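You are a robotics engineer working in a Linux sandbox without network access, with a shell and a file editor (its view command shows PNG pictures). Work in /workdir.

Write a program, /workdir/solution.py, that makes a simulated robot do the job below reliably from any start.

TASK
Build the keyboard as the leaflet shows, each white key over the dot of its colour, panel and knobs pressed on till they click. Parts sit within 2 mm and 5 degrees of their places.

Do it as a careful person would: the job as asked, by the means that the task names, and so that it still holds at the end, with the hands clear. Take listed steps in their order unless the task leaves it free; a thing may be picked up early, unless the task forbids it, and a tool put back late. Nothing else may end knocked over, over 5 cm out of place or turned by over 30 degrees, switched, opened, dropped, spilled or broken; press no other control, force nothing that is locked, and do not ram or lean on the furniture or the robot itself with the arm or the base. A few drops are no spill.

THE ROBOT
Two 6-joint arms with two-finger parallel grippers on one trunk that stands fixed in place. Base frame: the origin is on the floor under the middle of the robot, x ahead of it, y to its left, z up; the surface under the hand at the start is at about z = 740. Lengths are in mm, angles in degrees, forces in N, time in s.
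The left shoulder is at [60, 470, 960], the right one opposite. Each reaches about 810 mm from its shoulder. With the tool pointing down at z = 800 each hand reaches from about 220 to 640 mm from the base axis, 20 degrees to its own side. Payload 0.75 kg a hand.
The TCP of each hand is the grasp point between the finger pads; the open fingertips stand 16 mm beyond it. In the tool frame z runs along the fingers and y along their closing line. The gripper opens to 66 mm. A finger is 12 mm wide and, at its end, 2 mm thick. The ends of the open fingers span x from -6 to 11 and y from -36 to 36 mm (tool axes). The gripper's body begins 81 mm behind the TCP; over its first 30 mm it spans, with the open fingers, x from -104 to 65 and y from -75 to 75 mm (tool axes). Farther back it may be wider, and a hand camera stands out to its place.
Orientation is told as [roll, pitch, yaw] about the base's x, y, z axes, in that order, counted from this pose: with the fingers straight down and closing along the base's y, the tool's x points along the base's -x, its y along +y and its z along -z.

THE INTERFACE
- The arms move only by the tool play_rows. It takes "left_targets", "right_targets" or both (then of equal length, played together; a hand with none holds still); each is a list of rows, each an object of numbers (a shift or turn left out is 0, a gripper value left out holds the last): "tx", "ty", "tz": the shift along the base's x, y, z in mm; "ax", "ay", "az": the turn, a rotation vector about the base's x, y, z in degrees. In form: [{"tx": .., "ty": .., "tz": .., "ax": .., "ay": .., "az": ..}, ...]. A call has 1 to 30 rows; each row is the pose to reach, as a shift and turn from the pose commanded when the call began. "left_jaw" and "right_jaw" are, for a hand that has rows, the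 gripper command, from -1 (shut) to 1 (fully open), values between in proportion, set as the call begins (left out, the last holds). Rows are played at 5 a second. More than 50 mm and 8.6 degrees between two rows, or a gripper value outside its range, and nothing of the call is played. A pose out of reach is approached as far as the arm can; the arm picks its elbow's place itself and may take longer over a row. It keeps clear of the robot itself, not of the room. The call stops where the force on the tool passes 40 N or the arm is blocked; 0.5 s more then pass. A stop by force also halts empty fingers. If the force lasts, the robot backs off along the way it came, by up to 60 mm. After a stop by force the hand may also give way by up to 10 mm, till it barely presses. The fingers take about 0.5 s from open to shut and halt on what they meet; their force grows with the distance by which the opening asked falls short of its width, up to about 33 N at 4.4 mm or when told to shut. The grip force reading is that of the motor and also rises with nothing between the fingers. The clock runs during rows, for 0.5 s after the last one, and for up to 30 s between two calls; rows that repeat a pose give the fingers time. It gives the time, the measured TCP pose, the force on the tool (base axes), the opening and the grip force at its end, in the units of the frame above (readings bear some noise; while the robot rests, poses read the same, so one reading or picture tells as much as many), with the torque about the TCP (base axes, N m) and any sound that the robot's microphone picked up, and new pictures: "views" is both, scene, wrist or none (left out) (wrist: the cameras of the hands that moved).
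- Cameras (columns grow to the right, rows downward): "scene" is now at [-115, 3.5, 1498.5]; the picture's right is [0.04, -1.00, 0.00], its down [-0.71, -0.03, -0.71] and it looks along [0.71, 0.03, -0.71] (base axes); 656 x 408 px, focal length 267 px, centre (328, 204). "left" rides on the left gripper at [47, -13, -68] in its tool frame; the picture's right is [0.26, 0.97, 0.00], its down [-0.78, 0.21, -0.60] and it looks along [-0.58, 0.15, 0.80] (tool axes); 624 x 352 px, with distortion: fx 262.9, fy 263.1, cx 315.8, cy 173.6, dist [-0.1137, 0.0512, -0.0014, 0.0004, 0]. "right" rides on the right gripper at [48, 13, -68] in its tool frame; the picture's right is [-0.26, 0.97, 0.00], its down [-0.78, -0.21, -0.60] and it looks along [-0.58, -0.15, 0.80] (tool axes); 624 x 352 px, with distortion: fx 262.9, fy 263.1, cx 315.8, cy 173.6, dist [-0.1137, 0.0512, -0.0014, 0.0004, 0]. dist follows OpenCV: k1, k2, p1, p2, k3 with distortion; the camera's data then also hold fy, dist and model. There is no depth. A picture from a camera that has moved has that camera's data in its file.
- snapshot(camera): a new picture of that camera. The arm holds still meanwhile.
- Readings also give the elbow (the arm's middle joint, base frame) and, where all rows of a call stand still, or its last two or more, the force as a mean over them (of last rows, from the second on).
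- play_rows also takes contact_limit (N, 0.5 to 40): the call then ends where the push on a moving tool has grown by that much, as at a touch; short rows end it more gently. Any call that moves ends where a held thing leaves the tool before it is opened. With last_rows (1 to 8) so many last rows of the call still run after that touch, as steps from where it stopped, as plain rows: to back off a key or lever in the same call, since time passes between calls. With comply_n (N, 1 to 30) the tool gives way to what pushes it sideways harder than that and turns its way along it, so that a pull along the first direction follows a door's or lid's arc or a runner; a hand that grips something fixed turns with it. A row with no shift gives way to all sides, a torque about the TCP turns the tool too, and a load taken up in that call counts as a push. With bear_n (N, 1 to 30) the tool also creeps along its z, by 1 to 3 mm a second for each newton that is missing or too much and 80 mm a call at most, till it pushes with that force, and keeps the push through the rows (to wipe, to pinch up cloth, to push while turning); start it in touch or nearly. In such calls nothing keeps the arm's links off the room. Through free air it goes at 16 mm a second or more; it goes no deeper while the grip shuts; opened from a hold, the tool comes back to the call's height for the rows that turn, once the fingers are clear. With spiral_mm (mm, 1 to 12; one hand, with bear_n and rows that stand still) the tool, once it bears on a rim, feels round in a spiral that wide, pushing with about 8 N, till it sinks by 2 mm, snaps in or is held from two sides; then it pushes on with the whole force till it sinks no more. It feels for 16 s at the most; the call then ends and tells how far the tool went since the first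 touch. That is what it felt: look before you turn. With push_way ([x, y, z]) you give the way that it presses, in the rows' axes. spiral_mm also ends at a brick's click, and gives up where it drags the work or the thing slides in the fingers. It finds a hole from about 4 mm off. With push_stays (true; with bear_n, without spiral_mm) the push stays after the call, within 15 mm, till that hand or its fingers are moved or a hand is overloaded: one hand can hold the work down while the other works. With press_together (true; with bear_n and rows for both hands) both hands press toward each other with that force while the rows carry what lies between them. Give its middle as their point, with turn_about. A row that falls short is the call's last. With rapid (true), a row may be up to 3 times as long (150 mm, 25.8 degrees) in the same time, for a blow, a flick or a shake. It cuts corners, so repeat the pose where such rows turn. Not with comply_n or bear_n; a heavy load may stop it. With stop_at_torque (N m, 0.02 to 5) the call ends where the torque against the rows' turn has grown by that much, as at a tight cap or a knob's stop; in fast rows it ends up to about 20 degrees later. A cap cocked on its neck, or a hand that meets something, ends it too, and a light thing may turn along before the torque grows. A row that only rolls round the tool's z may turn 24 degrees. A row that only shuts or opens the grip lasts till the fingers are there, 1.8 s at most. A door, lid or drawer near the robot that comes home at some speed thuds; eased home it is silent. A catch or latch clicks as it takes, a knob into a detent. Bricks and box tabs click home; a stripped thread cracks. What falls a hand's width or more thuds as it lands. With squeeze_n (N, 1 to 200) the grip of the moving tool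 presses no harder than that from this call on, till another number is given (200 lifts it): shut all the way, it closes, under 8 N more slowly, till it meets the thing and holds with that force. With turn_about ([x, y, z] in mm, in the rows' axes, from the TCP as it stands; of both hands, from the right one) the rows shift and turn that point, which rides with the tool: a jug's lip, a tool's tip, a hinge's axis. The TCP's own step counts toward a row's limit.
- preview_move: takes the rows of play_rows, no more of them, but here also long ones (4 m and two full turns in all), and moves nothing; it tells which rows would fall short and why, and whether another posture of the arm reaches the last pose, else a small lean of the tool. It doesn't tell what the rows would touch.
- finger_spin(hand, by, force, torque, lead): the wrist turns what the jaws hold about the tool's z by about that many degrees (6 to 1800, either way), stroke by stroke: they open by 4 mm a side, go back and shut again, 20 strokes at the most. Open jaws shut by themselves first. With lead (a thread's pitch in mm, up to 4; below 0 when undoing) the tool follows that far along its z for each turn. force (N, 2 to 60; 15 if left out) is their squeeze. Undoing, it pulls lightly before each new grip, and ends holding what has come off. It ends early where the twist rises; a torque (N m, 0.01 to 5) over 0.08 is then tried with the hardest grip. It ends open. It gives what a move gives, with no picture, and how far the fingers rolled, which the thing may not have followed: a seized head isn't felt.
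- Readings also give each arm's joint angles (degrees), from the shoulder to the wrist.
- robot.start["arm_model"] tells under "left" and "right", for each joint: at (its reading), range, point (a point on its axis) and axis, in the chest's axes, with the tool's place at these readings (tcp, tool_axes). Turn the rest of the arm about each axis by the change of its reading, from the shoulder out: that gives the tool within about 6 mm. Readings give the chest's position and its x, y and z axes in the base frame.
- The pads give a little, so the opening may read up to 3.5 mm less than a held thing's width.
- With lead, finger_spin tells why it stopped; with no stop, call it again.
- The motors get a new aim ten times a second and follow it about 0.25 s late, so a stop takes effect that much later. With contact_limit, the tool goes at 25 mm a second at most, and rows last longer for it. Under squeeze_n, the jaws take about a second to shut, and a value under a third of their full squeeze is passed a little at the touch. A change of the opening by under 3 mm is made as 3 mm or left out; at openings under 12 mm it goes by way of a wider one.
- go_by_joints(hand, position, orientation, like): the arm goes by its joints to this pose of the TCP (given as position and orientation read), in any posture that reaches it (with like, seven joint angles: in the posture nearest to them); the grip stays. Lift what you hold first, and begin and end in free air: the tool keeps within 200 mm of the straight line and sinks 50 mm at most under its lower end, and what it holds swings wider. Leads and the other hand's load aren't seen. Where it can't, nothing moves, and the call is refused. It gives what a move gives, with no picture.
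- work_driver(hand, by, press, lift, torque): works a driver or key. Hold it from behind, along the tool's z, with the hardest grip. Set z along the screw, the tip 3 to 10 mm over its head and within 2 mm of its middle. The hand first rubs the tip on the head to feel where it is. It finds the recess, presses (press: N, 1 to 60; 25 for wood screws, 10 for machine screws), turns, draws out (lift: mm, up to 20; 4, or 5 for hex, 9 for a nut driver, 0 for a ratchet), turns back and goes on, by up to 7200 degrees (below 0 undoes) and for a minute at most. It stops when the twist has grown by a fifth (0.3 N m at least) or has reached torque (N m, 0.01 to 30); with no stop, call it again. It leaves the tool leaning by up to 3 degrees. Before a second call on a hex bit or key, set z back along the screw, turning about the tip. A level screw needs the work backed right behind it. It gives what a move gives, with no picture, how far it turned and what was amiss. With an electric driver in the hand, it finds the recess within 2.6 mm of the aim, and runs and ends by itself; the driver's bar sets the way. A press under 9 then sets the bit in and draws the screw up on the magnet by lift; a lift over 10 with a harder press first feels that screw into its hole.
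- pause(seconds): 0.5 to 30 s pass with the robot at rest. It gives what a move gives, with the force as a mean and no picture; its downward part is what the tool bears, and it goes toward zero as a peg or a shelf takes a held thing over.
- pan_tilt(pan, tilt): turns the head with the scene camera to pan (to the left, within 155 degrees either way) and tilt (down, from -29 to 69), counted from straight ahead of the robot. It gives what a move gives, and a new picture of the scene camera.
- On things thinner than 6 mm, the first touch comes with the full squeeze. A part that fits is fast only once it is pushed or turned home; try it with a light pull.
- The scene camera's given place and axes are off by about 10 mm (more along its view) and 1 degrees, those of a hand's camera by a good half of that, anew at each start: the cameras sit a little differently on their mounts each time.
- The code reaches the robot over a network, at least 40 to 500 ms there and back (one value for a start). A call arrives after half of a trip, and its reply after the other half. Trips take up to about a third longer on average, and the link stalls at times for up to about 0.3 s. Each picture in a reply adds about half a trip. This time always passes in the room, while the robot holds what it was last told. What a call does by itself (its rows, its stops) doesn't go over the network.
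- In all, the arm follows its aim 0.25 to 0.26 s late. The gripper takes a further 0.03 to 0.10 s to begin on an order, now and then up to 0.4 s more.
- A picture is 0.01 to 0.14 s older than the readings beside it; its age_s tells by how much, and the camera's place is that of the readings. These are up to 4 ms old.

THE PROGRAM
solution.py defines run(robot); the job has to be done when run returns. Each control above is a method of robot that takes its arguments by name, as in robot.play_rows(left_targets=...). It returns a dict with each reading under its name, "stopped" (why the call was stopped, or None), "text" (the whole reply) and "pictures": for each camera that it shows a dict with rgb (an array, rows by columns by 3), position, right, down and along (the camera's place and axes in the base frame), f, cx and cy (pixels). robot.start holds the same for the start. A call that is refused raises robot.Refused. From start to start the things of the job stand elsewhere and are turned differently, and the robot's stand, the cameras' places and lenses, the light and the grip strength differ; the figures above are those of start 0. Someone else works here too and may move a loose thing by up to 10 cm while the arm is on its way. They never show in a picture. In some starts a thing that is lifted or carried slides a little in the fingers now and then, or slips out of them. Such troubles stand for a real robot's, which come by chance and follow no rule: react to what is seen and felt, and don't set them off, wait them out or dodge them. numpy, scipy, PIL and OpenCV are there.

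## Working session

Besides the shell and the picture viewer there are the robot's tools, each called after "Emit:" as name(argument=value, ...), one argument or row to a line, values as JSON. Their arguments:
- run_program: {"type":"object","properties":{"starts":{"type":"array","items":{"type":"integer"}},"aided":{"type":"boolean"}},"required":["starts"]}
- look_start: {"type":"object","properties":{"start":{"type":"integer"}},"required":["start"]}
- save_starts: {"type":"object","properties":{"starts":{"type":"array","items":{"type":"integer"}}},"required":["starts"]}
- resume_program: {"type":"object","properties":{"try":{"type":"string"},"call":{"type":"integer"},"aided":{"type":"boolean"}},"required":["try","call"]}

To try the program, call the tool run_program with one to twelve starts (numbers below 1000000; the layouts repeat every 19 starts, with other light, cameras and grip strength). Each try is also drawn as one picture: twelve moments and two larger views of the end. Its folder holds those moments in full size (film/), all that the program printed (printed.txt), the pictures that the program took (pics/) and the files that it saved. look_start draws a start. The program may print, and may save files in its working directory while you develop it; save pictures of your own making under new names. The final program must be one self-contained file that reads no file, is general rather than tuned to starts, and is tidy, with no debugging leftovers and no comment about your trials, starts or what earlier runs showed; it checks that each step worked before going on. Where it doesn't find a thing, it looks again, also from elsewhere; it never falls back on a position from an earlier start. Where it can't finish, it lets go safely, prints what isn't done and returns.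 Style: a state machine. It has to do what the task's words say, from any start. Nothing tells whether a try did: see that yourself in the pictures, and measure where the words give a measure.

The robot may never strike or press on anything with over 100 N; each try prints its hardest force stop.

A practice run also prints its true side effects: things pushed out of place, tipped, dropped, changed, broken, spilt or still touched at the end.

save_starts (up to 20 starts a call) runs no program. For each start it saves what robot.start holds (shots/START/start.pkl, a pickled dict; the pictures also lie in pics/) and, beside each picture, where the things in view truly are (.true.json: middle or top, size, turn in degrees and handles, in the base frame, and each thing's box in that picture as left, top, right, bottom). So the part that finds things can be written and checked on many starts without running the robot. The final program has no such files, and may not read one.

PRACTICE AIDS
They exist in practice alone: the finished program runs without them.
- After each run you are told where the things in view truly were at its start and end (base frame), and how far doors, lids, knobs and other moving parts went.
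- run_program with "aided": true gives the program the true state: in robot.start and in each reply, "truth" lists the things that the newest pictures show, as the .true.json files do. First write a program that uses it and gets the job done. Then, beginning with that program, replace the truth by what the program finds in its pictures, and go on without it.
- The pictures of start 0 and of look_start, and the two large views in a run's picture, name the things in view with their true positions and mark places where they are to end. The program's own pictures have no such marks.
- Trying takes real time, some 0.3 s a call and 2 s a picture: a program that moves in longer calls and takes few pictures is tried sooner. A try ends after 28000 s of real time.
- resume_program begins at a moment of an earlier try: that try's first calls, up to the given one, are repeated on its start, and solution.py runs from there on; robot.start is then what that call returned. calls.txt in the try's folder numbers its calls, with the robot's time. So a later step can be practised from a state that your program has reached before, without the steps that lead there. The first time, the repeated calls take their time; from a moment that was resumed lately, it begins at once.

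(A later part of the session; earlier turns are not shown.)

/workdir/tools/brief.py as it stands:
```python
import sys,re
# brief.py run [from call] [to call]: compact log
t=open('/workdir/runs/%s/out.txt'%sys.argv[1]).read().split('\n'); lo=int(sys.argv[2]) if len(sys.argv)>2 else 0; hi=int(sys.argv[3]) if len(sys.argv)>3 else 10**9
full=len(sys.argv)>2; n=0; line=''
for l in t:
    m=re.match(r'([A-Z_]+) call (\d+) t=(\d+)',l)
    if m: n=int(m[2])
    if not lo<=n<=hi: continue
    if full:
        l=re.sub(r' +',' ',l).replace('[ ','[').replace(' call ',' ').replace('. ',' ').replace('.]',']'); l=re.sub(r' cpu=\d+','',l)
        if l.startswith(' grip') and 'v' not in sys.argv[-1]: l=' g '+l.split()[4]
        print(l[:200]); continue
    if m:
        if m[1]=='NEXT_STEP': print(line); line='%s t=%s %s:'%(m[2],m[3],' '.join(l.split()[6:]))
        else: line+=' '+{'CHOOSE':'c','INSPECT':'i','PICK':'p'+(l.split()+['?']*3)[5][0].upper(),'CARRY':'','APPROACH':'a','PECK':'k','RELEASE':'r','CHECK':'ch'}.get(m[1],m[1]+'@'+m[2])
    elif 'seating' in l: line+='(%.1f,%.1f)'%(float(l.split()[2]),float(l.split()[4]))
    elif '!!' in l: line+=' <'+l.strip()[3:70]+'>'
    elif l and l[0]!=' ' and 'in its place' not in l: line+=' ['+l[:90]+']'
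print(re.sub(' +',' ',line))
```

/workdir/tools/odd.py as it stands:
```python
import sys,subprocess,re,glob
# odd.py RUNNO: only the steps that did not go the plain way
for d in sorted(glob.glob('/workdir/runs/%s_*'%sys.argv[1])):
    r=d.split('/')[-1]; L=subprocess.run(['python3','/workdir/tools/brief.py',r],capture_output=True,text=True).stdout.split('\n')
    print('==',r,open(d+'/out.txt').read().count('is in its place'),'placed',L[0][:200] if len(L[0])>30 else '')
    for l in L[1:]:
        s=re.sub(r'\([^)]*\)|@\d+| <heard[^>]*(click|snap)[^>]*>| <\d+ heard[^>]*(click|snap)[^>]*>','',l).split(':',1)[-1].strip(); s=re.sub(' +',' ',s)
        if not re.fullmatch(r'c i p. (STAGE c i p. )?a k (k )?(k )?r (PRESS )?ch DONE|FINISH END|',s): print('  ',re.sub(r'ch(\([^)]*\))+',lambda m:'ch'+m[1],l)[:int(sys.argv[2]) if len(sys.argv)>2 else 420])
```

```bash
cd /workdir; python3 tools/odd.py 026 330 | sed -E 's/\([-0-9.,]*\)//g; s/<[0-9]+ heard: snap>//g' | head -70
```

```text
== 026_start152 19 placed 
   55 t=220 red key: c i c i pL  a k r ch DONE@73
   422 t=1273 knob 1: c i pR  a k k k k r PRESS@448  ch DONE@457
   457 t=1356 knob 2: c i pR  a k k k k r PRESS@484  ch DONE@493
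   493 t=1439 knob 3: c i pR  a k k k k r PRESS@520  ch DONE@530
== 026_start157 19 placed 
   55 t=204 red key: c i pL <63 stopped in row 6 (left hand): the held thing left the tool; the > [stopped: stopped in row 6 (left hand): the held thing left the tool; the commanded pose is] BACK_OFF@63 LOST@63 c i pL  STAGE@72 c i pR  a k r ch DONE@95
   328 t=914 black key 4: c i pL  STAGE@337 c i pR  a k r ch MEND@362 PRESS@362 ch DONE@370
== 026_start158 19 placed 
   82 t=274 orange key: c i c i pR  a k k k r ch DONE@111
   333 t=913 black key 4: c i pL  STAGE@340 c i pR  a k r ch MEND@365 PRESS@365 ch DONE@373
   510 t=1355 knob 3: c i pR  STAGE@517 c i pL  STAGE@534 c i pL  STAGE@546 c i pL  STAGE@558 c i pL  STAGE@571 c i pL  STAGE@584 c i pL  STAGE@596 c i pL  STAGE@608 c i pR  a k k r PRESS@634  ch DONE@643
== 026_start160 19 placed 
   453 t=1180 knob 3: c i pR  STAGE@461 c i pR  STAGE@474 c i pR  STAGE@486 c i pR  a k r PRESS@507  ch DONE@516
== 026_start161 19 placed 
   163 t=513 green key: c FIND@163 c i pR  a k r ch DONE@180
   497 t=1408 panel: c i pL  STAGE@505 c i pL  STAGE@519 c i pR  a k r PRESS@539  ch DONE@551
== 026_start164 19 placed 
   127 t=423 teal key: c i c FIND@130 c i pL  STAGE@138 c i pR  a k r ch DONE@162
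   349 t=1034 black key 5: c i pL  STAGE@357 c i pR  a k k k k r ch DONE@394
   525 t=1491 knob 3: c i pR  STAGE@534 c i pL  STAGE@549 c i pR  a k r PRESS@573  ch DONE@584
== 026_start165 19 placed 
   45 t=185 contact strip: c i pR  a k k k k r ch DONE@73
   167 t=487 teal key: c i pR  HAND_OVER@175  STAGE@187 c i c i pL  HAND_OVER@204  STAGE@214 c i pR  a k r ch DONE@238
== 026_start166 19 placed 
   144 t=432 teal key: c FIND@144 c i pL  STAGE@154 c i pR  a k k k k r ch DONE@190
== 026_start169 8 placed 
   161 t=480 teal key: c i pL c i pL  STAGE@177 c i pR  a k r ch DONE@199
   199 t=580 blue key: c i pR  a k k k k k k k k k  STAGE@239 c i pR  a k k k k k k k k k  STAGE@288 c i pR  a k k k(1
   355 t=896 purple key: c i pL  STAGE@363 c i pR  a k k k k k k k k r ch DONE@414
   414 t=1036 pink key: c i pR c i pR <432 stopped in row 4 (right hand): the held thing left the tool; th> [stopped: stopped in row 4 (right hand): the held thing left the tool; the commanded pose i] BACK_OFF@432 LOST@432 c i pR <440 stopped in row 3 (right hand): the held thing left the tool; th> [stopped: stopped in row 3 (right
== 026_start170 19 placed 
   108 t=355 yellow key: c i pL  HAND_OVER@117  STAGE@128 c i pR  a k k k r ch DONE@162
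   469 t=1300 knob 3: c i c i c i pR  STAGE@481 c i pR  STAGE@493 c i pR  STAGE@505 c i pR  STAGE@517 c i pR  STAGE@529 c i pR  STAGE@541 c i pR  STAGE@553 c i pR  STAGE@565 c i pR  a k r PRESS@584  ch DONE@593
```

```bash
cd /workdir && python3 tools/brief.py 026_start169 414 500 | grep -vE "^ g |observe" | cut -c1-175 | head -90
```

```text
DONE 414 t=1036 right purple key
purple key is in its place
NEXT_STEP 414 t=1036 right pink key
CHOOSE 414 t=1036 right pink key
 -> right pink [230 -238 3 -122 115 -11] cost 0.8 fit inf site [-8.0 -0.0 4.7] lean 29 open 35
INSPECT 414 t=1036 right pink key
 measure 416 417 True [0.85 0.80] pink [0.2 0.5 1.2 1.5 0.3 -0.4] at [234.3 -294.1 -13.5 19.5 20.2 89.2]
 -> right pink [234 -294 -13 19 20 89] cost 46.7 fit inf site [44.6 0.0 9.7] lean 40 open 49
PICK 417 t=1054 right pink key
 sink 420 drop 11.0 lag 2.4 miss [1.57 -0.58 1.94] [-0.3 0.2 0.1] q [1 64 50 42 59 103] F [12.4, 0.3, -2.5]
CHOOSE 423 t=1066 right pink key
 -> right pink [234 -294 -13 19 20 89] cost 45.4 fit inf site [24.0 0.0 9.4] lean 42 open 48
INSPECT 423 t=1066 right pink key
 measure 425 427 True [0.95 0.89] pink [0.3 -0.5 -1.3 0.6 -0.9 0.4] at [240.8 -287.0 -19.4 0.2 -0.1 87.0]
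 -> right pink [241 -287 -19 0 -0 87] cost 45.3 fit inf site [24.6 0.0 12.2] lean 42 open 40
PICK 427 t=1086 right pink key
 sink 430 drop 11.0 lag 1.7 miss [2.32 0.02 1.71] [-0.1 0.3 -0.3] q [-0 66 46 43 61 92] F [-2.8, -1.7, 6.7]
 !! 432 stopped in row 4 (right hand): the held thing left the tool; the commanded pose is now the measured one
stopped: stopped in row 4 (right hand): the held thing left the tool; the commanded pose is now the measured one
BACK_OFF 432 t=1097 right pink key
LOST 432 t=1097 right pink key
CHOOSE 433 t=1100 right pink key
 -> right pink [235 -282 -18 -1 0 90] cost 44.5 fit inf site [24.1 0.0 11.9] lean 36 open 41
INSPECT 433 t=1100 right pink key
 measure 434 435 True [0.88 0.88] pink [-0.1 0.5 -1.1 3.2 0.7 -0.4] at [235.3 -282.4 -19.4 0.1 -0.0 90.0]
 -> right pink [235 -282 -19 0 -0 90] cost 45.4 fit inf site [29.3 0.0 12.3] lean 35 open 40
PICK 435 t=1109 right pink key
 sink 438 drop 11.0 lag 3.9 miss [3.90 0.88 3.86] [-0.6 0.6 -0.5] q [2 66 43 34 64 97] F [3.5, 0.0, 2.2]
 !! 440 stopped in row 3 (right hand): the held thing left the tool; the commanded pose is now the measured one
stopped: stopped in row 3 (right hand): the held thing left the tool; the commanded pose is now the measured one
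BACK_OFF 440 t=1119 right pink key
LOST 440 t=1119 right pink key
CHOOSE 441 t=1122 right pink key
 -> right pink [235 -280 -18 -0 1 90] cost 44.3 fit inf site [24.2 0.0 11.8] lean 36 open 40
INSPECT 441 t=1122 right pink key
 measure 442 443 True [0.88 0.91] pink [-0.1 0.8 -1.1 4.0 0.5 -0.3] at [235.1 -279.8 -19.4 0.1 -0.0 90.0]
 -> right pink [235 -280 -19 0 -0 90] cost 45.5 fit inf site [24.3 0.0 12.3] lean 37 open 40
PICK 443 t=1132 right pink key
 sink 446 drop 11.0 lag 1.6 miss [2.24 0.54 1.63] [-0.1 0.3 -0.3] q [2 66 44 36 64 95] F [-5.9, -1.6, 3.4]
 !! 448 stopped in row 3 (right hand): the held thing left the tool; the commanded pose is now the measured one
stopped: stopped in row 3 (right hand): the held thing left the tool; the commanded pose is now the measured one
BACK_OFF 448 t=1142 right pink key
LOST 448 t=1142 right pink key
CHOOSE 449 t=1146 right pink key
 -> right pink [235 -279 -18 -0 1 90] cost 44.3 fit inf site [8.0 0.0 11.7] lean 31 open 41
INSPECT 449 t=1146 right pink key
 measure 450 451 True [0.86 0.90] pink [-0.2 0.6 -1.7 4.7 1.2 -0.6] at [235.3 -278.6 -19.4 0.1 -0.0 90.0]
 -> right pink [235 -279 -19 0 -0 90] cost 45.5 fit inf site [24.0 0.0 12.3] lean 35 open 40
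PICK 451 t=1155 right pink key
 sink 454 drop 11.0 lag 1.8 miss [2.41 0.70 1.77] [-0.5 0.2 -0.5] q [2 66 43 33 64 96] F [-15.8, -2.1, 5.7]
 !! 456 stopped in row 3 (right hand): the held thing left the tool; the commanded pose is now the measured one
stopped: stopped in row 3 (right hand): the held thing left the tool; the commanded pose is now the measured one
BACK_OFF 456 t=1165 right pink key
LOST 456 t=1165 right pink key
CHOOSE 457 t=1168 right pink key
 -> right pink [235 -277 -19 -1 -0 90] cost 44.8 fit inf site [24.1 0.0 12.1] lean 35 open 40
INSPECT 457 t=1168 right pink key
 measure 458 459 True [0.87 0.91] pink [-0.3 0.8 -1.1 3.5 0.6 -0.4] at [235.0 -277.1 -19.4 0.1 -0.0 89.9]
 -> right pink [235 -277 -19 0 -0 90] cost 45.4 fit inf site [26.9 0.0 12.3] lean 36 open 40
PICK 459 t=1178 right pink key
 sink 462 drop 11.0 lag 1.5 miss [1.96 -0.34 1.52] [-0.3 0.2 -0.4] q [2 66 44 35 63 95] F [-8.7, -1.1, 4.5]
 !! 464 stopped in row 3 (right hand): the held thing left the tool; the commanded pose is now the measured one
stopped: stopped in row 3 (right hand): the held thing left the tool; the commanded pose is now the measured one
BACK_OFF 464 t=1188 right pink key
LOST 464 t=1188 right pink key
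CHOOSE 465 t=1191 right pink key
 -> right pink [236 -275 -18 -1 -0 90] cost 44.6 fit inf site [7.7 0.0 11.9] lean 32 open 41
INSPECT 465 t=1191 right pink key
 measure 466 467 True [0.94 0.88] pink [-0.1 0.4 -0.7 2.0 0.4 -0.3] at [236.0 -274.7 -19.4 0.0 0.1 90.0]
 -> right pink [236 -275 -19 0 0 90] cost 45.5 fit inf site [8.0 0.0 12.3] lean 33 open 41
PICK 467 t=1201 right pink key
 sink 470 drop 11.0 lag 1.8 miss [1.78 -0.67 1.83] [-0.4 0.2 -0.3] q [2 65 44 31 64 99] F [-6.3, -1.1, 3.4]
 !! 472 stopped in row 3 (right hand): the held thing left the tool; the commanded pose is now the measured one
stopped: stopped in row 3 (right hand): the held thing left the tool; the commanded pose is now the measured one
BACK_OFF 472 t=1211 right pink key
LOST 472 t=1211 right pink key
CHOOSE 473 t=1214 right pink key
 -> right pink [235 -272 -18 -0 0 90] cost 44.5 fit inf site [24.0 0.0 11.9] lean 36 open 40
INSPECT 473 t=1214 right pink key
 measure 474 475 True [0.88 0.91] pink [0.2 0.5 -0.9 3.4 0.3 -0.3] at [235.1 -271.8 -19.4 0.1 -0.0 90.0]
 -> right pink [235 -272 -19 0 -0 90] cost 45.5 fit inf site [24.0 0.0 12.3] lean 38 open 40
PICK 475 t=1225 right pink key
 sink 478 drop 11.0 lag 1.6 miss [2.28 0.47 1.59] [-0.1 0.2 -0.4] q [2 66 45 38 63 94] F [-15.1, -1.4, 4.4]
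 !! 480 stopped in row 3 (right hand): the held thing left the tool; the commanded pose is now the measured one
stopped: stopped in row 3 (right hand): the held thing left the tool; the commanded pose is now the measured one
BACK_OFF 480 t=1235 right pink key
LOST 480 t=1235 right pink key
CHOOSE 481 t=1238 right pink key
 -> right pink [235 -269 -19 -1 -0 90] cost 44.8 fit inf site [8.0 0.0 12.1] lean 37 open 40
INSPECT 481 t=1238 right pink key
```

```bash
cd /workdir; ls; wc -l src/*; ls runs | tail -15; cat tools/build.sh; cat tools/ed.py
```

```text
__pycache__
exp
pics
runs
shots
solution.py
src
start0
tools
v
    15 src/00_head.py
    55 src/10_frames.py
    95 src/20_shapes.py
    43 src/25_parts.py
   187 src/30_views.py
   298 src/40_arm.py
    81 src/50_calibration.py
   394 src/60_finding.py
   360 src/70_planning.py
    85 src/75_fallen.py
   630 src/80_builder.py
  2243 total
025_start140
025_start143
025_start144
025_start148
025_start149
026_start152
026_start157
026_start158
026_start160
026_start161
026_start164
026_start165
026_start166
026_start169
026_start170
#!/bin/bash
# build.sh [experiment file]: joins src (and an experiment) into solution.py
cd /workdir; cat src/*.py $1 > solution.py; python3 -m py_compile solution.py && wc -l solution.py
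import os; os.chdir('/workdir')
A,C,F,P,B,V,D,S,K='src/40_arm.py','src/50_calibration.py','src/60_finding.py','src/70_planning.py','src/80_builder.py','src/30_views.py','exp/dev.py','src/20_shapes.py','src/25_parts.py'
def sub(path,old,new,count=1):
    s=open(path).read(); assert s.count(old)>=1,(path,old); open(path,'w').write(s.replace(old,new,count))
def cut(path,start,end,new):
    s=open(path).read(); i=s.index(start); j=s.index(end,i); open(path,'w').write(s[:i]+new+s[j:])
```

```bash
cd /workdir; cat src/80_builder.py
```

```text
# ---------------------------------------------------------------- the state machine

LOOK_AXES = np.array([turn('z', yaw) @ turn('x', roll) @ hand_axes(0, lean) for yaw in range(-180, 180, 15)
                      for roll in (-26, -13, 0, 13, 26) for lean in (-15, 0, 13, 27, 42)])
TOUCH_AXES = np.array([hand_axes(yaw, lean) for yaw in range(0, 360, 15) for lean in range(0, 43, 7)])
CASE_SIGHTS = ((-150, 40, 210), (-90, 10, 190), (0, -10, 190), (-30, 20, 230), (-120, 45, 150), (150, 40, 170))
SURVEY = [(-75, 0), (-50, -165), (-50, -290), (-30, -410), (130, -410), (130, -290), (140, -165), (190, 10),
          (150, 215), (130, 335), (120, 460), (-50, 460), (-50, 335), (-60, 200)]
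# Aims of successive tries, along and across the fingers: they fall a little short, as a touch makes the hand slide ahead.
PECKS = [(-0.5, 0), (-0.6, 0), (-1.3, 0), (0.2, 0), (-0.5, -0.7), (-0.5, 0.7), (-2, 0), (1, 0)]
# How far a part may sit from where it was pinched: along, across and in depth, then turned about these.
PLAY = {STRIP: (2, 0.2, 1.1, 0.1, 0.6, 0.8), WHEEL: (2, 0.2, 0.1, 0.1, 0.06, 0.8), KNOB: (2, 0.2, 0.6, 0.3, 0.45, 0.8)}
# The case may be pulled this far toward the robot, and no nearer to it than this.
MAX_PULL, NEAREST_CASE = 36.0, 390.0
MAX_TRIES = 24


class Load:
    """A part in the fingers. `held` is its pose in the tool's frame."""

    def __init__(self, thing, grip, tool):
        self.shape, self.sure, self.site, self.width = thing.shape, thing.sure, grip['site'], grip['width']
        self.origin = thing.pose
        self.fits, self.skewed = np.isfinite(grip['fitting']) and grip['cost'] < SKEWED, grip['cost'] >= SKEWED
        self.about_site = (STRIP_CLOSE_UP if self.shape is STRIP else self.shape).moved(inv(self.site))
        seen = inv(tool) @ thing.pose @ self.site
        square = Rotation.align_vectors([(0, np.sign(seen[1, 1]), 0)], [seen[:3, 1]])[0].as_matrix()
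        self.guesses = [frame(seen[:3, 3] * (1, 0, 1), square @ seen[:3, :3])] + [seen @ shift(y=-seen[1, 3] * seen[1, 1])] * int(self.skewed)
        self.held = self.guesses[0] @ inv(self.site)

    def measure(self, view, tool, slide=12.0):
        """Finds how the part sits in the fingers, as it was taken or slid by up to `slide`. Tells how sure that is."""
        sights = [(view, self.about_site, ())]
        firm = np.array((6, 1.5, 2, 1, 4, 2.5) if self.skewed else PLAY.get(self.shape, (2, 0.2, 0.6, 0.3, 1.5, 0.8)))
        loose = np.maximum(firm, (8, 0, 2.5, 0, 2.5 if self.shape is KNOB else 8, 0))
        best = max((best_fit(sights, tool @ guess, firm, firm * 0.6, 6) for guess in self.guesses), key=lambda fit: fit.merit)
        if best.share < 0.75 or best.ends < 0.6:
            latest = best_fit(sights, tool @ self.held @ self.site, firm, firm * 0.6, 4)
            slid = best_fit(sights, tool @ self.guesses[0], loose, loose * 0.6, 16)
            likely = slid.share > 0.45 and norm(slid.pose[:3, 3] - latest.pose[:3, 3]) < slide
            best = max(((best, 1), (latest, 0.92), (slid, 0.83 * likely)), key=lambda pair: pair[0].merit * pair[1])[0]
        self.fit = best
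        if best.share > 0.35:
            self.held = inv(tool) @ best.pose @ inv(self.site)
        return best.share


class Builder:
    """Each state does one thing, checks it, and returns the state that follows."""

    def __init__(self, robot):
        self.robot, self.steps = robot, list(STEPS)
        self.arms = [Arm(robot, side) for side in ('left', 'right')]
        self.arm, self.random = self.arms[1], np.random.default_rng(0)
        self.bench = self.case = self.slot = self.thing = self.grip = self.plan = self.search = self.views = None
        self.tries = self.rummages = self.pecks = self.presses = self.stops = self.clicks = 0
        self.placed = self.drawn = False

    def run(self):
        state = self.calibrate
        while state is not None:
            try:
                state = state()
            except (Blocked, self.robot.Refused) as trouble:
                print('stopped:', trouble)
                self.stops += 1
                state = self.back_off if self.stops < 8 else self.give_up if self.stops < 12 else None

    @property
    def step(self):
        return self.steps[0]

    @property
    def clicked(self):
        return sum(arm.clicks for arm in self.arms) > self.clicks

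    def use(self, arm):
        self.arms[1 - self.arms.index(arm)].park()
        self.arm = arm

    def look(self, target, distance, slant=5.0, along=None, arm=None, near=None, whim=0.0):
        """A view of a point from about that far and that slant, and across a given line."""
        relief, offers = Relief(self.bench), []
        for other in self.arms if arm is None else [arm]:
            tools, rays = other.looking(target, distance, LOOK_AXES)
            costs = relief.cost(other, tools, [OPEN], 35) + np.abs(np.degrees(np.arccos(-rays[:, 2])) - slant) / 12
            costs += np.abs(other.solve(tools) - (other.joints if near is None else near)).max(1) / 100 + 0.5 * (other is not self.arm)
            costs += whim * self.random.random(len(costs))
            if along is not None:
                costs += 2 * np.abs(tools[:, :3, 1] @ along) + 3 * np.abs(rays @ along)
            offers.append((costs.min(), other, tools[costs.argmin()]))
        cost, arm, tool = min(offers, key=lambda offer: offer[0])
        if np.isinf(cost):
            return self.look(target, distance + 40, slant, along) if distance < 450 else self.arm.view()
        self.use(arm)
        arm.travel(tool, width=OPEN, rest=2, views='wrist')
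        return arm.view()

    # -------- getting ready

    def calibrate(self):
        """Finds the case, and from it and the fingers how the cameras and joints really stand."""
        for arm in self.arms:
            arm.park()
        for pan, tilt in ((0, 48), (-20, 42), (20, 42), (0, 35)):
            picture = self.robot.pan_tilt(pan=pan, tilt=tilt)['pictures']['scene']
            case = spot_case(View(picture, frame(picture['position'], np.c_[picture['right'], picture['down'], picture['along']])))
            if case is not None:
                break
        else:
            return self.give_up
        calibration = Calibration(self.arms, case)
        for arm in self.arms:
            self.use(arm)
            if not (self.find_mount(arm, case[0, 3] + 64) and self.sight_case(arm, calibration) >= 4):
                return self.give_up
        self.bench = Bench(calibration.case)
        return self.survey

    def find_mount(self, arm, x):
        for y in (330, 200, 420):
            spot = np.array([x, -y * arm.sign, MAT_Z])
            axes = hand_axes(heading(spot - arm.shoulder) - 90 * arm.sign, 10)
            arm.travel(arm.looking(spot, 230, axes)[0], width=OPEN, views='wrist')
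            views = [arm.view()]
            for width in (42, 22):
                arm.grip(width, 3, views='wrist')
                views.append(arm.view())
            if fit_mount(arm, views):
                return True
        return False

    def sight_case(self, arm, calibration):
        """Looks at the case from several postures. Tells in how many it was found."""
        count = 0
        for k, (yaw, lean, distance) in enumerate(CASE_SIGHTS * 2):
            if k >= len(CASE_SIGHTS) <= count + 1:
                break
            middle = apply(calibration.case, (64, 23, 15))
            way = heading(middle - arm.shoulder)
            tools = np.array([arm.looking(middle, distance + 40 * (k >= len(CASE_SIGHTS)), turn('z', way) @ turn('y', -back)
                                          @ hand_axes(yaw * arm.sign, lean))[0] for back in range(0, 50, 4)])
            tools = tools[arm.strain(tools, 20) < 1]
            if len(tools):
                arm.travel(tools[0], width=OPEN, rest=2, views='wrist')
                view = arm.view()
                fit = fit_case_from_afar(view, calibration.case)
                if fit.share > 0.45:
                    calibration.add(arm, view, fit)
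                    calibration.solve()
                    count += 1
        return count

    def survey(self):
        for x, y in SURVEY:
            self.bench.observe(self.look(apply(self.bench.mat, (x, y, 0)), 320))
        visited = [self.arm.tool[:3, 3]]
        while len(visited) < 14:
            places = [place for place in self.bench.doubts() if all(norm(place - old) > 45 for old in visited)]
            if not places:
                break
            visited.append(min(places, key=lambda place: norm(place - visited[-1])))
            self.bench.observe(self.look(visited[-1], 185, 15))
        return self.next_step

    # -------- finding and taking a part

    def next_step(self):
        self.thing, self.search, self.placed, self.bench.failed = None, None, False, []
        self.tries = self.rummages = self.stops = 0
        return self.choose if self.steps else self.finish

    def candidates(self):
        things = [thing for thing in self.bench.things if thing.shape is self.step.shape and thing.sure]
        return things or [thing for thing in self.bench.things if not thing.sure and self.step.shape in WHITE_KEYS]

    def choose(self):
        """Picks the part and the arm. Of like parts, one that has fallen or lies awkwardly goes first."""
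        self.tries += 1
        if self.tries > MAX_TRIES:
            return self.give_up
        offers = [(*Planner(self.arms, self.bench, self.step, thing).first_grip(), thing) for thing in self.candidates()]
        if not self.drawn and any((grip is None or grip['cost'] > SKEWED + 7) and self.bench.behind_case(thing.middle)
                                  for _, _, grip, thing in offers):
            return self.draw_case
        offers = [offer for offer in offers if np.isfinite(offer[0])]
        if not offers:
            return self.find
        _, arm, self.grip, self.thing = min(offers, key=lambda offer: (
            offer[0] - 100 * (offer[0] > SKEWED) - 200 * offer[3].fallen - 5 * offer[3].rank + 0.4 * (offer[1] is not self.arm)))
        self.use(arm)
        return self.inspect

    def reach_for(self, point, tip, width):
        """Turns to the arm that can best put a point of its fingertips on a point of the case. Gives the tool's pose."""
        tools, relief = shift(*point) @ TOUCH_AXES @ shift(*np.negative(tip)), Relief(self.bench)
        costs = [relief.cost(arm, shift(z=1) @ tools, [width]) + 4 * (1 + tools[:, 2, 2]) + (arm is not self.arm)
                 + np.abs(arm.solve(tools) - arm.joints).max(1) / 150 + arm.solve(tools)[:, 1].clip(58) / 4 for arm in self.arms]
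        which, k = np.unravel_index(np.argmin(costs), np.shape(costs))
        if np.isinf(costs[which][k]):
            raise Blocked('out of reach')
        self.use(self.arms[which])
        return tools[k]

    def draw_case(self):
        """Pulls the case a little toward the robot by a bare shaft, to make room for a hand behind it."""
        bench, self.drawn = self.bench, True
        front = np.array([(CASE.low[0] - gap, y, MAT_LEVEL) for gap in range(4, 50, 2) for y in np.linspace(CASE.low[1], CASE.high[1], 60)])
        gaps = CASE.low[0] - front[Relief(bench).room(apply(bench.case, front)) < -1, 0]
        pull = min(gaps.min(initial=99) - 6, MAX_PULL, bench.case[0, 3] - NEAREST_CASE)
        if pull < 10:
            return self.choose
        y = SHAFTS[1 + (bench.missing.count(KNOB) < 2)]
        above = shift(z=14) @ self.reach_for(apply(bench.case, (128, y, 38.5)), TIP, 26)
        arm = self.arm
        arm.poise(above, lead=arm.route(shift(z=15) @ above), width=26)
        arm.sink(above, 14)
        arm.grip(0, 5)
        start = arm.tool
        try:
            for length in (10, pull) if 1.5 < arm.width < 10 else ():
                arm.line(shift(*-length * bench.case[:3, 0]) @ start, 3.0, learn=0, rest=2)
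                if norm(arm.tool[:2, 3] - start[:2, 3]) < 2:
                    break
        finally:
            bench.move_case(shift(*(apply(arm.tool, TIP) - apply(start, TIP))) @ bench.case)
            arm.grip(26, 3)
        arm.line(shift(z=32) @ arm.tool, 8.0, learn=0)
        return self.locate_case

    def locate_case(self):
        """Looks where the case has got to."""
        for attempt in range(3):
            view = self.look(apply(self.bench.case, (64, 23, 15)), 230, 15, whim=attempt)
            fit = fit_case_from_afar(view, self.bench.case)
            self.case = fit.pose if fit.share > 0.3 else self.bench.case
            if self.find_case(view, []):
                self.bench.move_case(self.case)
                break
        return self.choose

    def places_to_search(self):
        """Places and distances to look from; None stands for the inside of the case."""
        for _ in range(2):
            if self.thing is not None:
                yield self.thing.middle, 300
                if self.bench.by_case(self.thing.middle):
                    yield None, None
                yield self.thing.middle, 300
            yield from [(thing.middle, 200) for thing in self.candidates()]
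            yield from [(place, 190) for place in self.bench.odd_places()[:6]]
            yield from [(apply(self.bench.mat, (*self.random.normal(point, 25), 0)), 280) for point in SURVEY]
            yield None, None
            yield from [(place, 160) for place in self.bench.odd_places()[:6]]

    def find(self):
        """Looks again: where the part was, at patches that nothing explains, then everywhere."""
        self.search = self.search or self.places_to_search()
        for place, distance in self.search:
            if place is None:
                return self.rummage
            self.bench.observe(self.look(place, distance, 15, whim=2))
            if self.candidates():
                return self.choose
        return self.give_up

    def rummage(self):
        """Looks into the case from four sides for a part that has fallen there. In the end a faint trace will do."""
        bench, views = self.bench, []
        shape, sure = (self.step.shape, True) if self.thing is None else (self.thing.shape, self.thing.sure)
        bench.things = [thing for thing in bench.things if not thing.fallen]
        self.tries, self.rummages, self.placed, self.case = self.tries + 1, self.rummages + 1, False, bench.case
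        for x, y in ((15, -45), (110, -45), (110, 90), (15, 90)):
            view = self.look(apply(bench.case, (x, y, 15)), 220, 20, whim=1.5)
            if self.find_case(view, []):
                view.pose = bench.case @ inv(self.case) @ view.pose
                views.append(view)
        if len(views) > 1:
            slots = self.step.slots[:2 * (shape is self.step.shape)]
            fit = Rummage(bench, shape, views).find(bench.case @ slots)
            found = fit.share > 0.4 and fit.ends > 0.25 or self.rummages % 3 == 0 and fit.share > 0.2
            for slot in slots:
                if found and self.rummages < 5 and seating(shape, inv(bench.case @ slot) @ fit.pose)[0] < 2 and fit.pose[2, 2] > 0.95:
< truncated lines 284-304 >
...views='wrist')
        above = arm.view()
        if not self.bench.measure(thing, side, above):
            if not thing.fallen:
                self.bench.observe(above)
                return self.choose
            if self.rummages < 2:
                return self.rummage
        planned = thing.pose @ self.grip['pose']
        if not self.replan(thing):
            return self.choose
        if norm(untwist(inv(planned) @ thing.pose @ self.grip['pose'])[3:]) > 12:
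            arm.travel(shift(z=30) @ thing.pose @ self.grip['pose'], width=self.grip['opening'])
        return self.pick

    def replan(self, thing):
        """Plans the grip anew for a thing that was seen better. Tells whether it is still this arm's job."""
        cost, arm, self.grip = Planner(self.arms, self.bench, self.step, thing).first_grip(self.arm, self.thing.pose @ self.grip['pose'])
        self.thing = thing
        return arm is self.arm and np.isfinite(cost)

    def close_on(self, arm, thing, grip):
        """Sinks onto a thing and shuts the fingers. Tells whether they hold it."""
        up = (thing.pose @ grip['site'])[:3, 2]
        start = shift(*11 * up) @ thing.pose @ grip['pose']
        arm.poise(start, -up, width=grip['opening'])
        arm.sink(start, 11, -up)
        load = Load(thing, grip, arm.tool)
        arm.grip(0, 5)
        if grip['width'] - 5 < arm.width < grip['width'] + (8 if load.skewed else 3):
            arm.load = load
        else:
            arm.grip(grip['opening'], 3)
        return arm.load is not None

    def pick(self):
        arm, thing = self.arm, self.thing
        if self.close_on(arm, thing, self.grip):
            self.bench.take(thing)
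        else:
            self.bench.failed.append((arm, self.grip['pose']))
        arm.line(shift(*32 * (thing.pose @ self.grip['site'])[:3, 2]) @ arm.tool, 8.0, learn=0, rest=2,
                 views='wrist' if arm.load else 'none')
        if arm.load is None:
            return self.rummage if thing.fallen else self.choose
        arm.load.measure(arm.view(), arm.tool)
        return self.carry

    # -------- with a part in the fingers

    def planner(self):
        load = self.arm.load
        return Planner(self.arms, self.bench, self.step, Thing(load.shape, self.arm.tool @ load.held, 1, load.sure))

    def carry(self):
        """Decides where the part goes from this grip: to its place, to a better spot, or to the other hand."""
        arm, load = self.arm, self.arm.load
        if not arm.holding:
            return self.lost
        planner, grip = self.planner(), inv(load.held)
        if load.fits and load.sure and load.shape is self.step.shape:
            cost, slot, _ = planner.placing(arm, self.step.slots)
            if np.isfinite(cost):
                self.slot = self.step.slots[int(slot)]
                return self.approach
            self.bench.failed.append((arm, grip))
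        self.plan = planner.staging(arm, grip, load.width, *planner.good_spots())[1]
        if self.plan is not None:
            return self.stage
        upright = load.site[2, 2] > 0.7
        if load.shape is not KNOB and not (upright and load.skewed):
            cost, *self.plan = planner.hand_over(arm, grip, load.width)
            if np.isfinite(cost):
                return self.hand_over
        self.plan = self.any_spot()
        return self.stage

    def any_spot(self):
        """Some place to lay the part down: a free spot on the mat, or else where it came from."""
        arm, load, planner = self.arm, self.arm.load, self.planner()
        for tip in [RIGHTING] * int(load.shape is KNOB and load.site[2, 2] < 0.7) + [0]:
            spot = planner.staging(arm, inv(load.held), load.width, *planner.spots_as_held(load.site, tip))[1]
            if spot is not None:
                return spot
        return load.origin

    def stage(self):
        """Lays the part on the mat, to be taken again. The spot counts as a bad one till that has worked."""
        arm, load = self.arm, self.arm.load
        above = shift(z=26) @ self.plan @ inv(load.held)
        self.bench.bad_spots.append(self.plan[:3, 3])
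        arm.poise(above, lead=arm.route(shift(z=10) @ above))
        lag = arm.sink(above, 26) if arm.holding else 0
        if not arm.holding:
            return self.lost
        if lag > 9 and self.tries < MAX_TRIES:
            self.tries += 2
            arm.line(above, learn=0)
            return self.carry
        self.bench.bad_spots.pop()
        self.let_go(arm, 12)
        self.thing = Thing(load.shape, self.bench.settled(load.shape, self.plan, 25)[0], 0.75, load.sure, 200)
        self.bench.things.append(self.thing)
        arm.line(shift(z=30) @ arm.tool, learn=0)
        return self.choose

    def let_go(self, arm, gap):
        arm.grip(min(arm.load.width + gap, OPEN), 3)
        arm.load = None

    def hand_over(self):
        giver, taker = self.arm, self.arms[1 - self.arms.index(self.arm)]
        load, (pose, grip) = giver.load, self.plan
        giver.travel(pose @ inv(load.held), rest=2, views='wrist')
        if not giver.holding:
            return self.lost
        load.measure(giver.view(), giver.tool)
        pose = giver.tool @ load.held
        ready = shift(*35 * (pose @ grip['site'])[:3, 2]) @ pose @ grip['pose']
        afar = ready @ shift(z=-70) if np.isfinite(taker.strain(ready @ shift(z=-70), 0)) else ready
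        taker.follow(taker.route(afar) + taker.straight(afar, ready, 15.0), rest=2, width=OPEN * 0.7, views='wrist')
        view = taker.view()
        giver.mask_fingers(view)
        fit = best_fit([(view, load.shape, ())], pose, (3, 3, 3, 2, 2, 2), (2, 2, 2, 1, 1, 1), 10)
        if not self.close_on(taker, Thing(load.shape, fit.pose if fit.share > 0.4 else pose, 1, load.sure, square=False), grip):
            taker.line(ready)
            taker.line(afar)
            taker.park()
            self.bench.failed.append((taker, grip['pose']))
            self.tries += 2
            return self.carry if self.tries < MAX_TRIES else self.give_up
        self.let_go(giver, 12)
        giver.line(giver.tool @ shift(z=-70))
        self.use(taker)
        taker.load.origin = load.origin
        taker.grip(0, 1, views='wrist')
        taker.load.fits = False
        taker.load.measure(taker.view(), taker.tool)
        return self.carry

    def lost(self):
        """The part has left the fingers: it is looked for under the hand, then in the case if that is near."""
        load, known = self.arm.load, len(self.bench.things)
        self.thing = Thing(load.shape, shift(*self.arm.tool[:2, 3], MAT_Z), 0, load.sure)
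        self.arm.load, self.search = None, None
        self.bench.observe(self.look(self.thing.middle, 300, 15))
        return self.rummage if len(self.bench.things) <= known and self.bench.by_case(self.thing.middle) else self.choose

    # -------- fitting a part

    def goal(self, height, aside=(0, 0)):
        """The tool's pose with the part over its slot, moved level by `aside` along and across the fingers."""
        tool = self.case @ self.slot @ shift(z=height) @ inv(self.arm.load.held)
        across = tool[:3, 1]
        return shift(*aside[0] * np.cross(across, DOWNWARD) + aside[1] * across) @ tool

    def find_case(self, view, others):
        """Measures the case in a close view, and notes it if it has been moved. Tells whether it was found."""
        case = self.bench.fit_case(view, self.case, others)
        if case is not None:
            self.case = case
            if norm(apply(case, CASE_BASE.corners)[:, :2] - apply(self.bench.case, CASE_BASE.corners)[:, :2]).max() > 4:
                self.bench.move_case(case)
        return case is not None

    def sight(self):
        """Measures the held part and the case in one picture. Tells whether the case was found.

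        Over its black well the wheel shows too faintly to tell of a slide.
        """
        arm, view = self.arm, self.arm.view()
        arm.load.measure(view, arm.tool, 0 if arm.load.shape is WHEEL else 12)
        return self.find_case(view, [(arm.load.shape, arm.tool @ arm.load.held)])

    def approach(self):
        arm, self.case = self.arm, self.bench.case
        self.pecks, self.presses, self.clicks = 0, 0, sum(arm.clicks for arm in self.arms)
        arm.travel(self.goal(self.step.entry + 10), rest=2, views='wrist')
        if not arm.holding:
            return self.lost
        return self.peck if self.sight() else self.relocate

    def relocate(self):
        """The case isn't where it was: it is looked for from higher up."""
        arm = self.arm
        self.tries += 2
        arm.line(shift(z=60) @ arm.tool, rest=2, views='wrist')
        view = arm.view()
        view.free[view.paint(np.zeros_like(view.free), arm.load.shape, arm.tool @ arm.load.held) > 0] = 0
        fit = fit_case_from_afar(view, self.bench.case)
        if fit.share > 0.35 and norm(untwist(inv(self.bench.case) @ fit.pose)) > 4:
            self.bench.move_case(fit.pose)
        else:
            self.bench.failed.append((arm, inv(arm.load.held)))
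            arm.load.fits = False
        return self.carry

    def peck(self):
        """Lowers the part a little way onto its pins; the depth that it reaches tells whether they went in."""
        arm, step, load = self.arm, self.step, self.arm.load
        cost, _, release = self.planner().placing(arm, [self.slot])
        if np.isinf(cost) or self.pecks == len(PECKS):
            self.bench.failed.append((arm, inv(load.held)))
            load.fits = False
            return self.carry
        goal, probe = self.goal(step.entry, PECKS[self.pecks]), max(release, step.meet - 4.5)
        arm.poise(goal)
        lag = arm.sink(goal, step.entry - probe, views='wrist')
        self.pecks += 1
        for depth in (probe, release):
            if not arm.holding:
                return self.lost
            self.sight()
            aside, rise = seating(step.shape, inv(self.case @ self.slot) @ arm.tool @ load.held)
            if not self.clicked and (lag > 2.5 or rise > max((depth + step.meet) / 2 + 0.3, step.meet - 3.6) or aside > 2.5):
                break
            rest = 0 if self.clicked or depth == release else max(min(rise, probe + lag) - release, 0)
            if rest > 0.5:
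                arm.deepen(rest, views='wrist' if rest > 3 else 'none')
            if rest <= 3:
                return self.release
        arm.line(shift(z=step.entry - min(rise, probe + lag) + 10) @ arm.tool, 6.0, learn=0)
        return self.peck

    def release(self):
        arm = self.arm
        self.let_go(arm, 7)
        self.placed = True
        arm.line(shift(z=32) @ arm.tool, 8.0, learn=0)
        return self.press if self.step.forces and not self.clicked else self.check

    def bear(self, arm, forces):
        """Presses harder and harder till something clicks, steering against any drift, then eases off."""
        start = arm.tool
        try:
            for force in forces:
                drift = apply(arm.tool, TIP) - apply(start, TIP)
                if self.clicked or norm(drift[:2]) > 5:
                    break
                arm.press(shift(*-drift[:2]) @ start, force)
        except Blocked:
            pass
        arm.press(arm.tool, 0)

    def press(self):
        """Presses the part home with the shut fingertips."""
        step, slot = self.step, self.case @ self.slot
        points = PRESS_POINTS.get(step.shape, [step.shape.middle[:2]])
        point = apply(slot, (*points[self.presses % len(points)], step.shape.high[2]))
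        self.presses += 1
        above = shift(z=step.meet) @ self.reach_for(point, (-0.6, 0, TIP[2]), 0)
        arm = self.arm
        arm.poise(above, lead=arm.route(shift(z=20) @ above), width=0)
        arm.sink(above, step.meet)
        self.bear(arm, step.forces or (4,))
        arm.line(shift(z=30) @ arm.tool, 8.0, learn=0)
        return self.press if step.forces and not self.clicked and self.presses % 3 else self.check

    def check(self):
        """Looks whether the part sits in its place: from where the hand is, and in doubt from other sides."""
        step, self.views = self.step, []
        self.arm.grip(OPEN, 3, views='wrist')
        for attempt in range(3):
            view = self.arm.view() if not attempt else self.look(
                apply(self.case @ self.slot, step.shape.middle), 150, 35, self.case[:3, :3] @ longest(step.shape), whim=1.5)
            self.views.append(view)
            if self.find_case(view, [(step.shape, self.case @ self.slot)]):
                seated = self.bench.seated(view, step.shape, self.slot, self.case)
                if (self.clicked or seated and attempt) if step.forces else seated:
                    return self.done
        return self.done if step.forces and self.clicked else self.mend

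    def done(self):
        self.bench.install(self.step.shape, self.slot)
        print(self.steps.pop(0).name, 'is in its place')
        return self.next_step

    def mend(self):
        """A part that stands high on its pins is pressed down; one that lies astray is taken up again."""
        step, slot = self.step, self.case @ self.slot
        sights = [(view, step.shape, self.bench.surroundings(self.case)) for view in self.views]
        spread = freedom(step.shape, self.slot, 5, 8, 8, 5)
        fit = best_fit(sights, shift(z=step.meet / 2) @ slot, spread, spread * 0.6, 30, (8, 5, 4, 3))
        aside, rise = seating(step.shape, inv(slot) @ fit.pose)
        self.search, self.thing = None, Thing(step.shape, fit.pose, fit.share, fallen=True)
        if fit.share < 0.35 or aside > 2.5:
            return self.rummage
        if self.presses < (6 if step.forces else 1):
            return self.press
        if rise < (6 if step.forces else 2):
            return self.done
        self.placed = False
        self.bench.things.append(self.thing)
        return self.choose

    # -------- ending

    def back_off(self):
        """After a stop: up and away from whatever was met."""
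        arm = self.arm
        if self.bench is None:
            return self.calibrate
        if arm.load is not None and not arm.holding:
            return self.lost
        if self.grip is not None:
            self.bench.failed.append((arm, self.grip['pose']))
        arm.line(arm.lifted(arm.tool), learn=0)
        if self.placed:
            return self.check
        if arm.load is not None:
            return self.carry
        return self.choose if self.steps else self.finish

    def give_up(self):
        print('not done:', ', '.join(step.name for step in self.steps))
        if self.arm.holding:
            self.plan = self.any_spot()
            self.stage()
        return self.finish

    def finish(self):
        for arm in sorted(self.arms, key=lambda arm: arm is not self.arm):
            arm.park()


def run(robot):
    Builder(robot).run()
```

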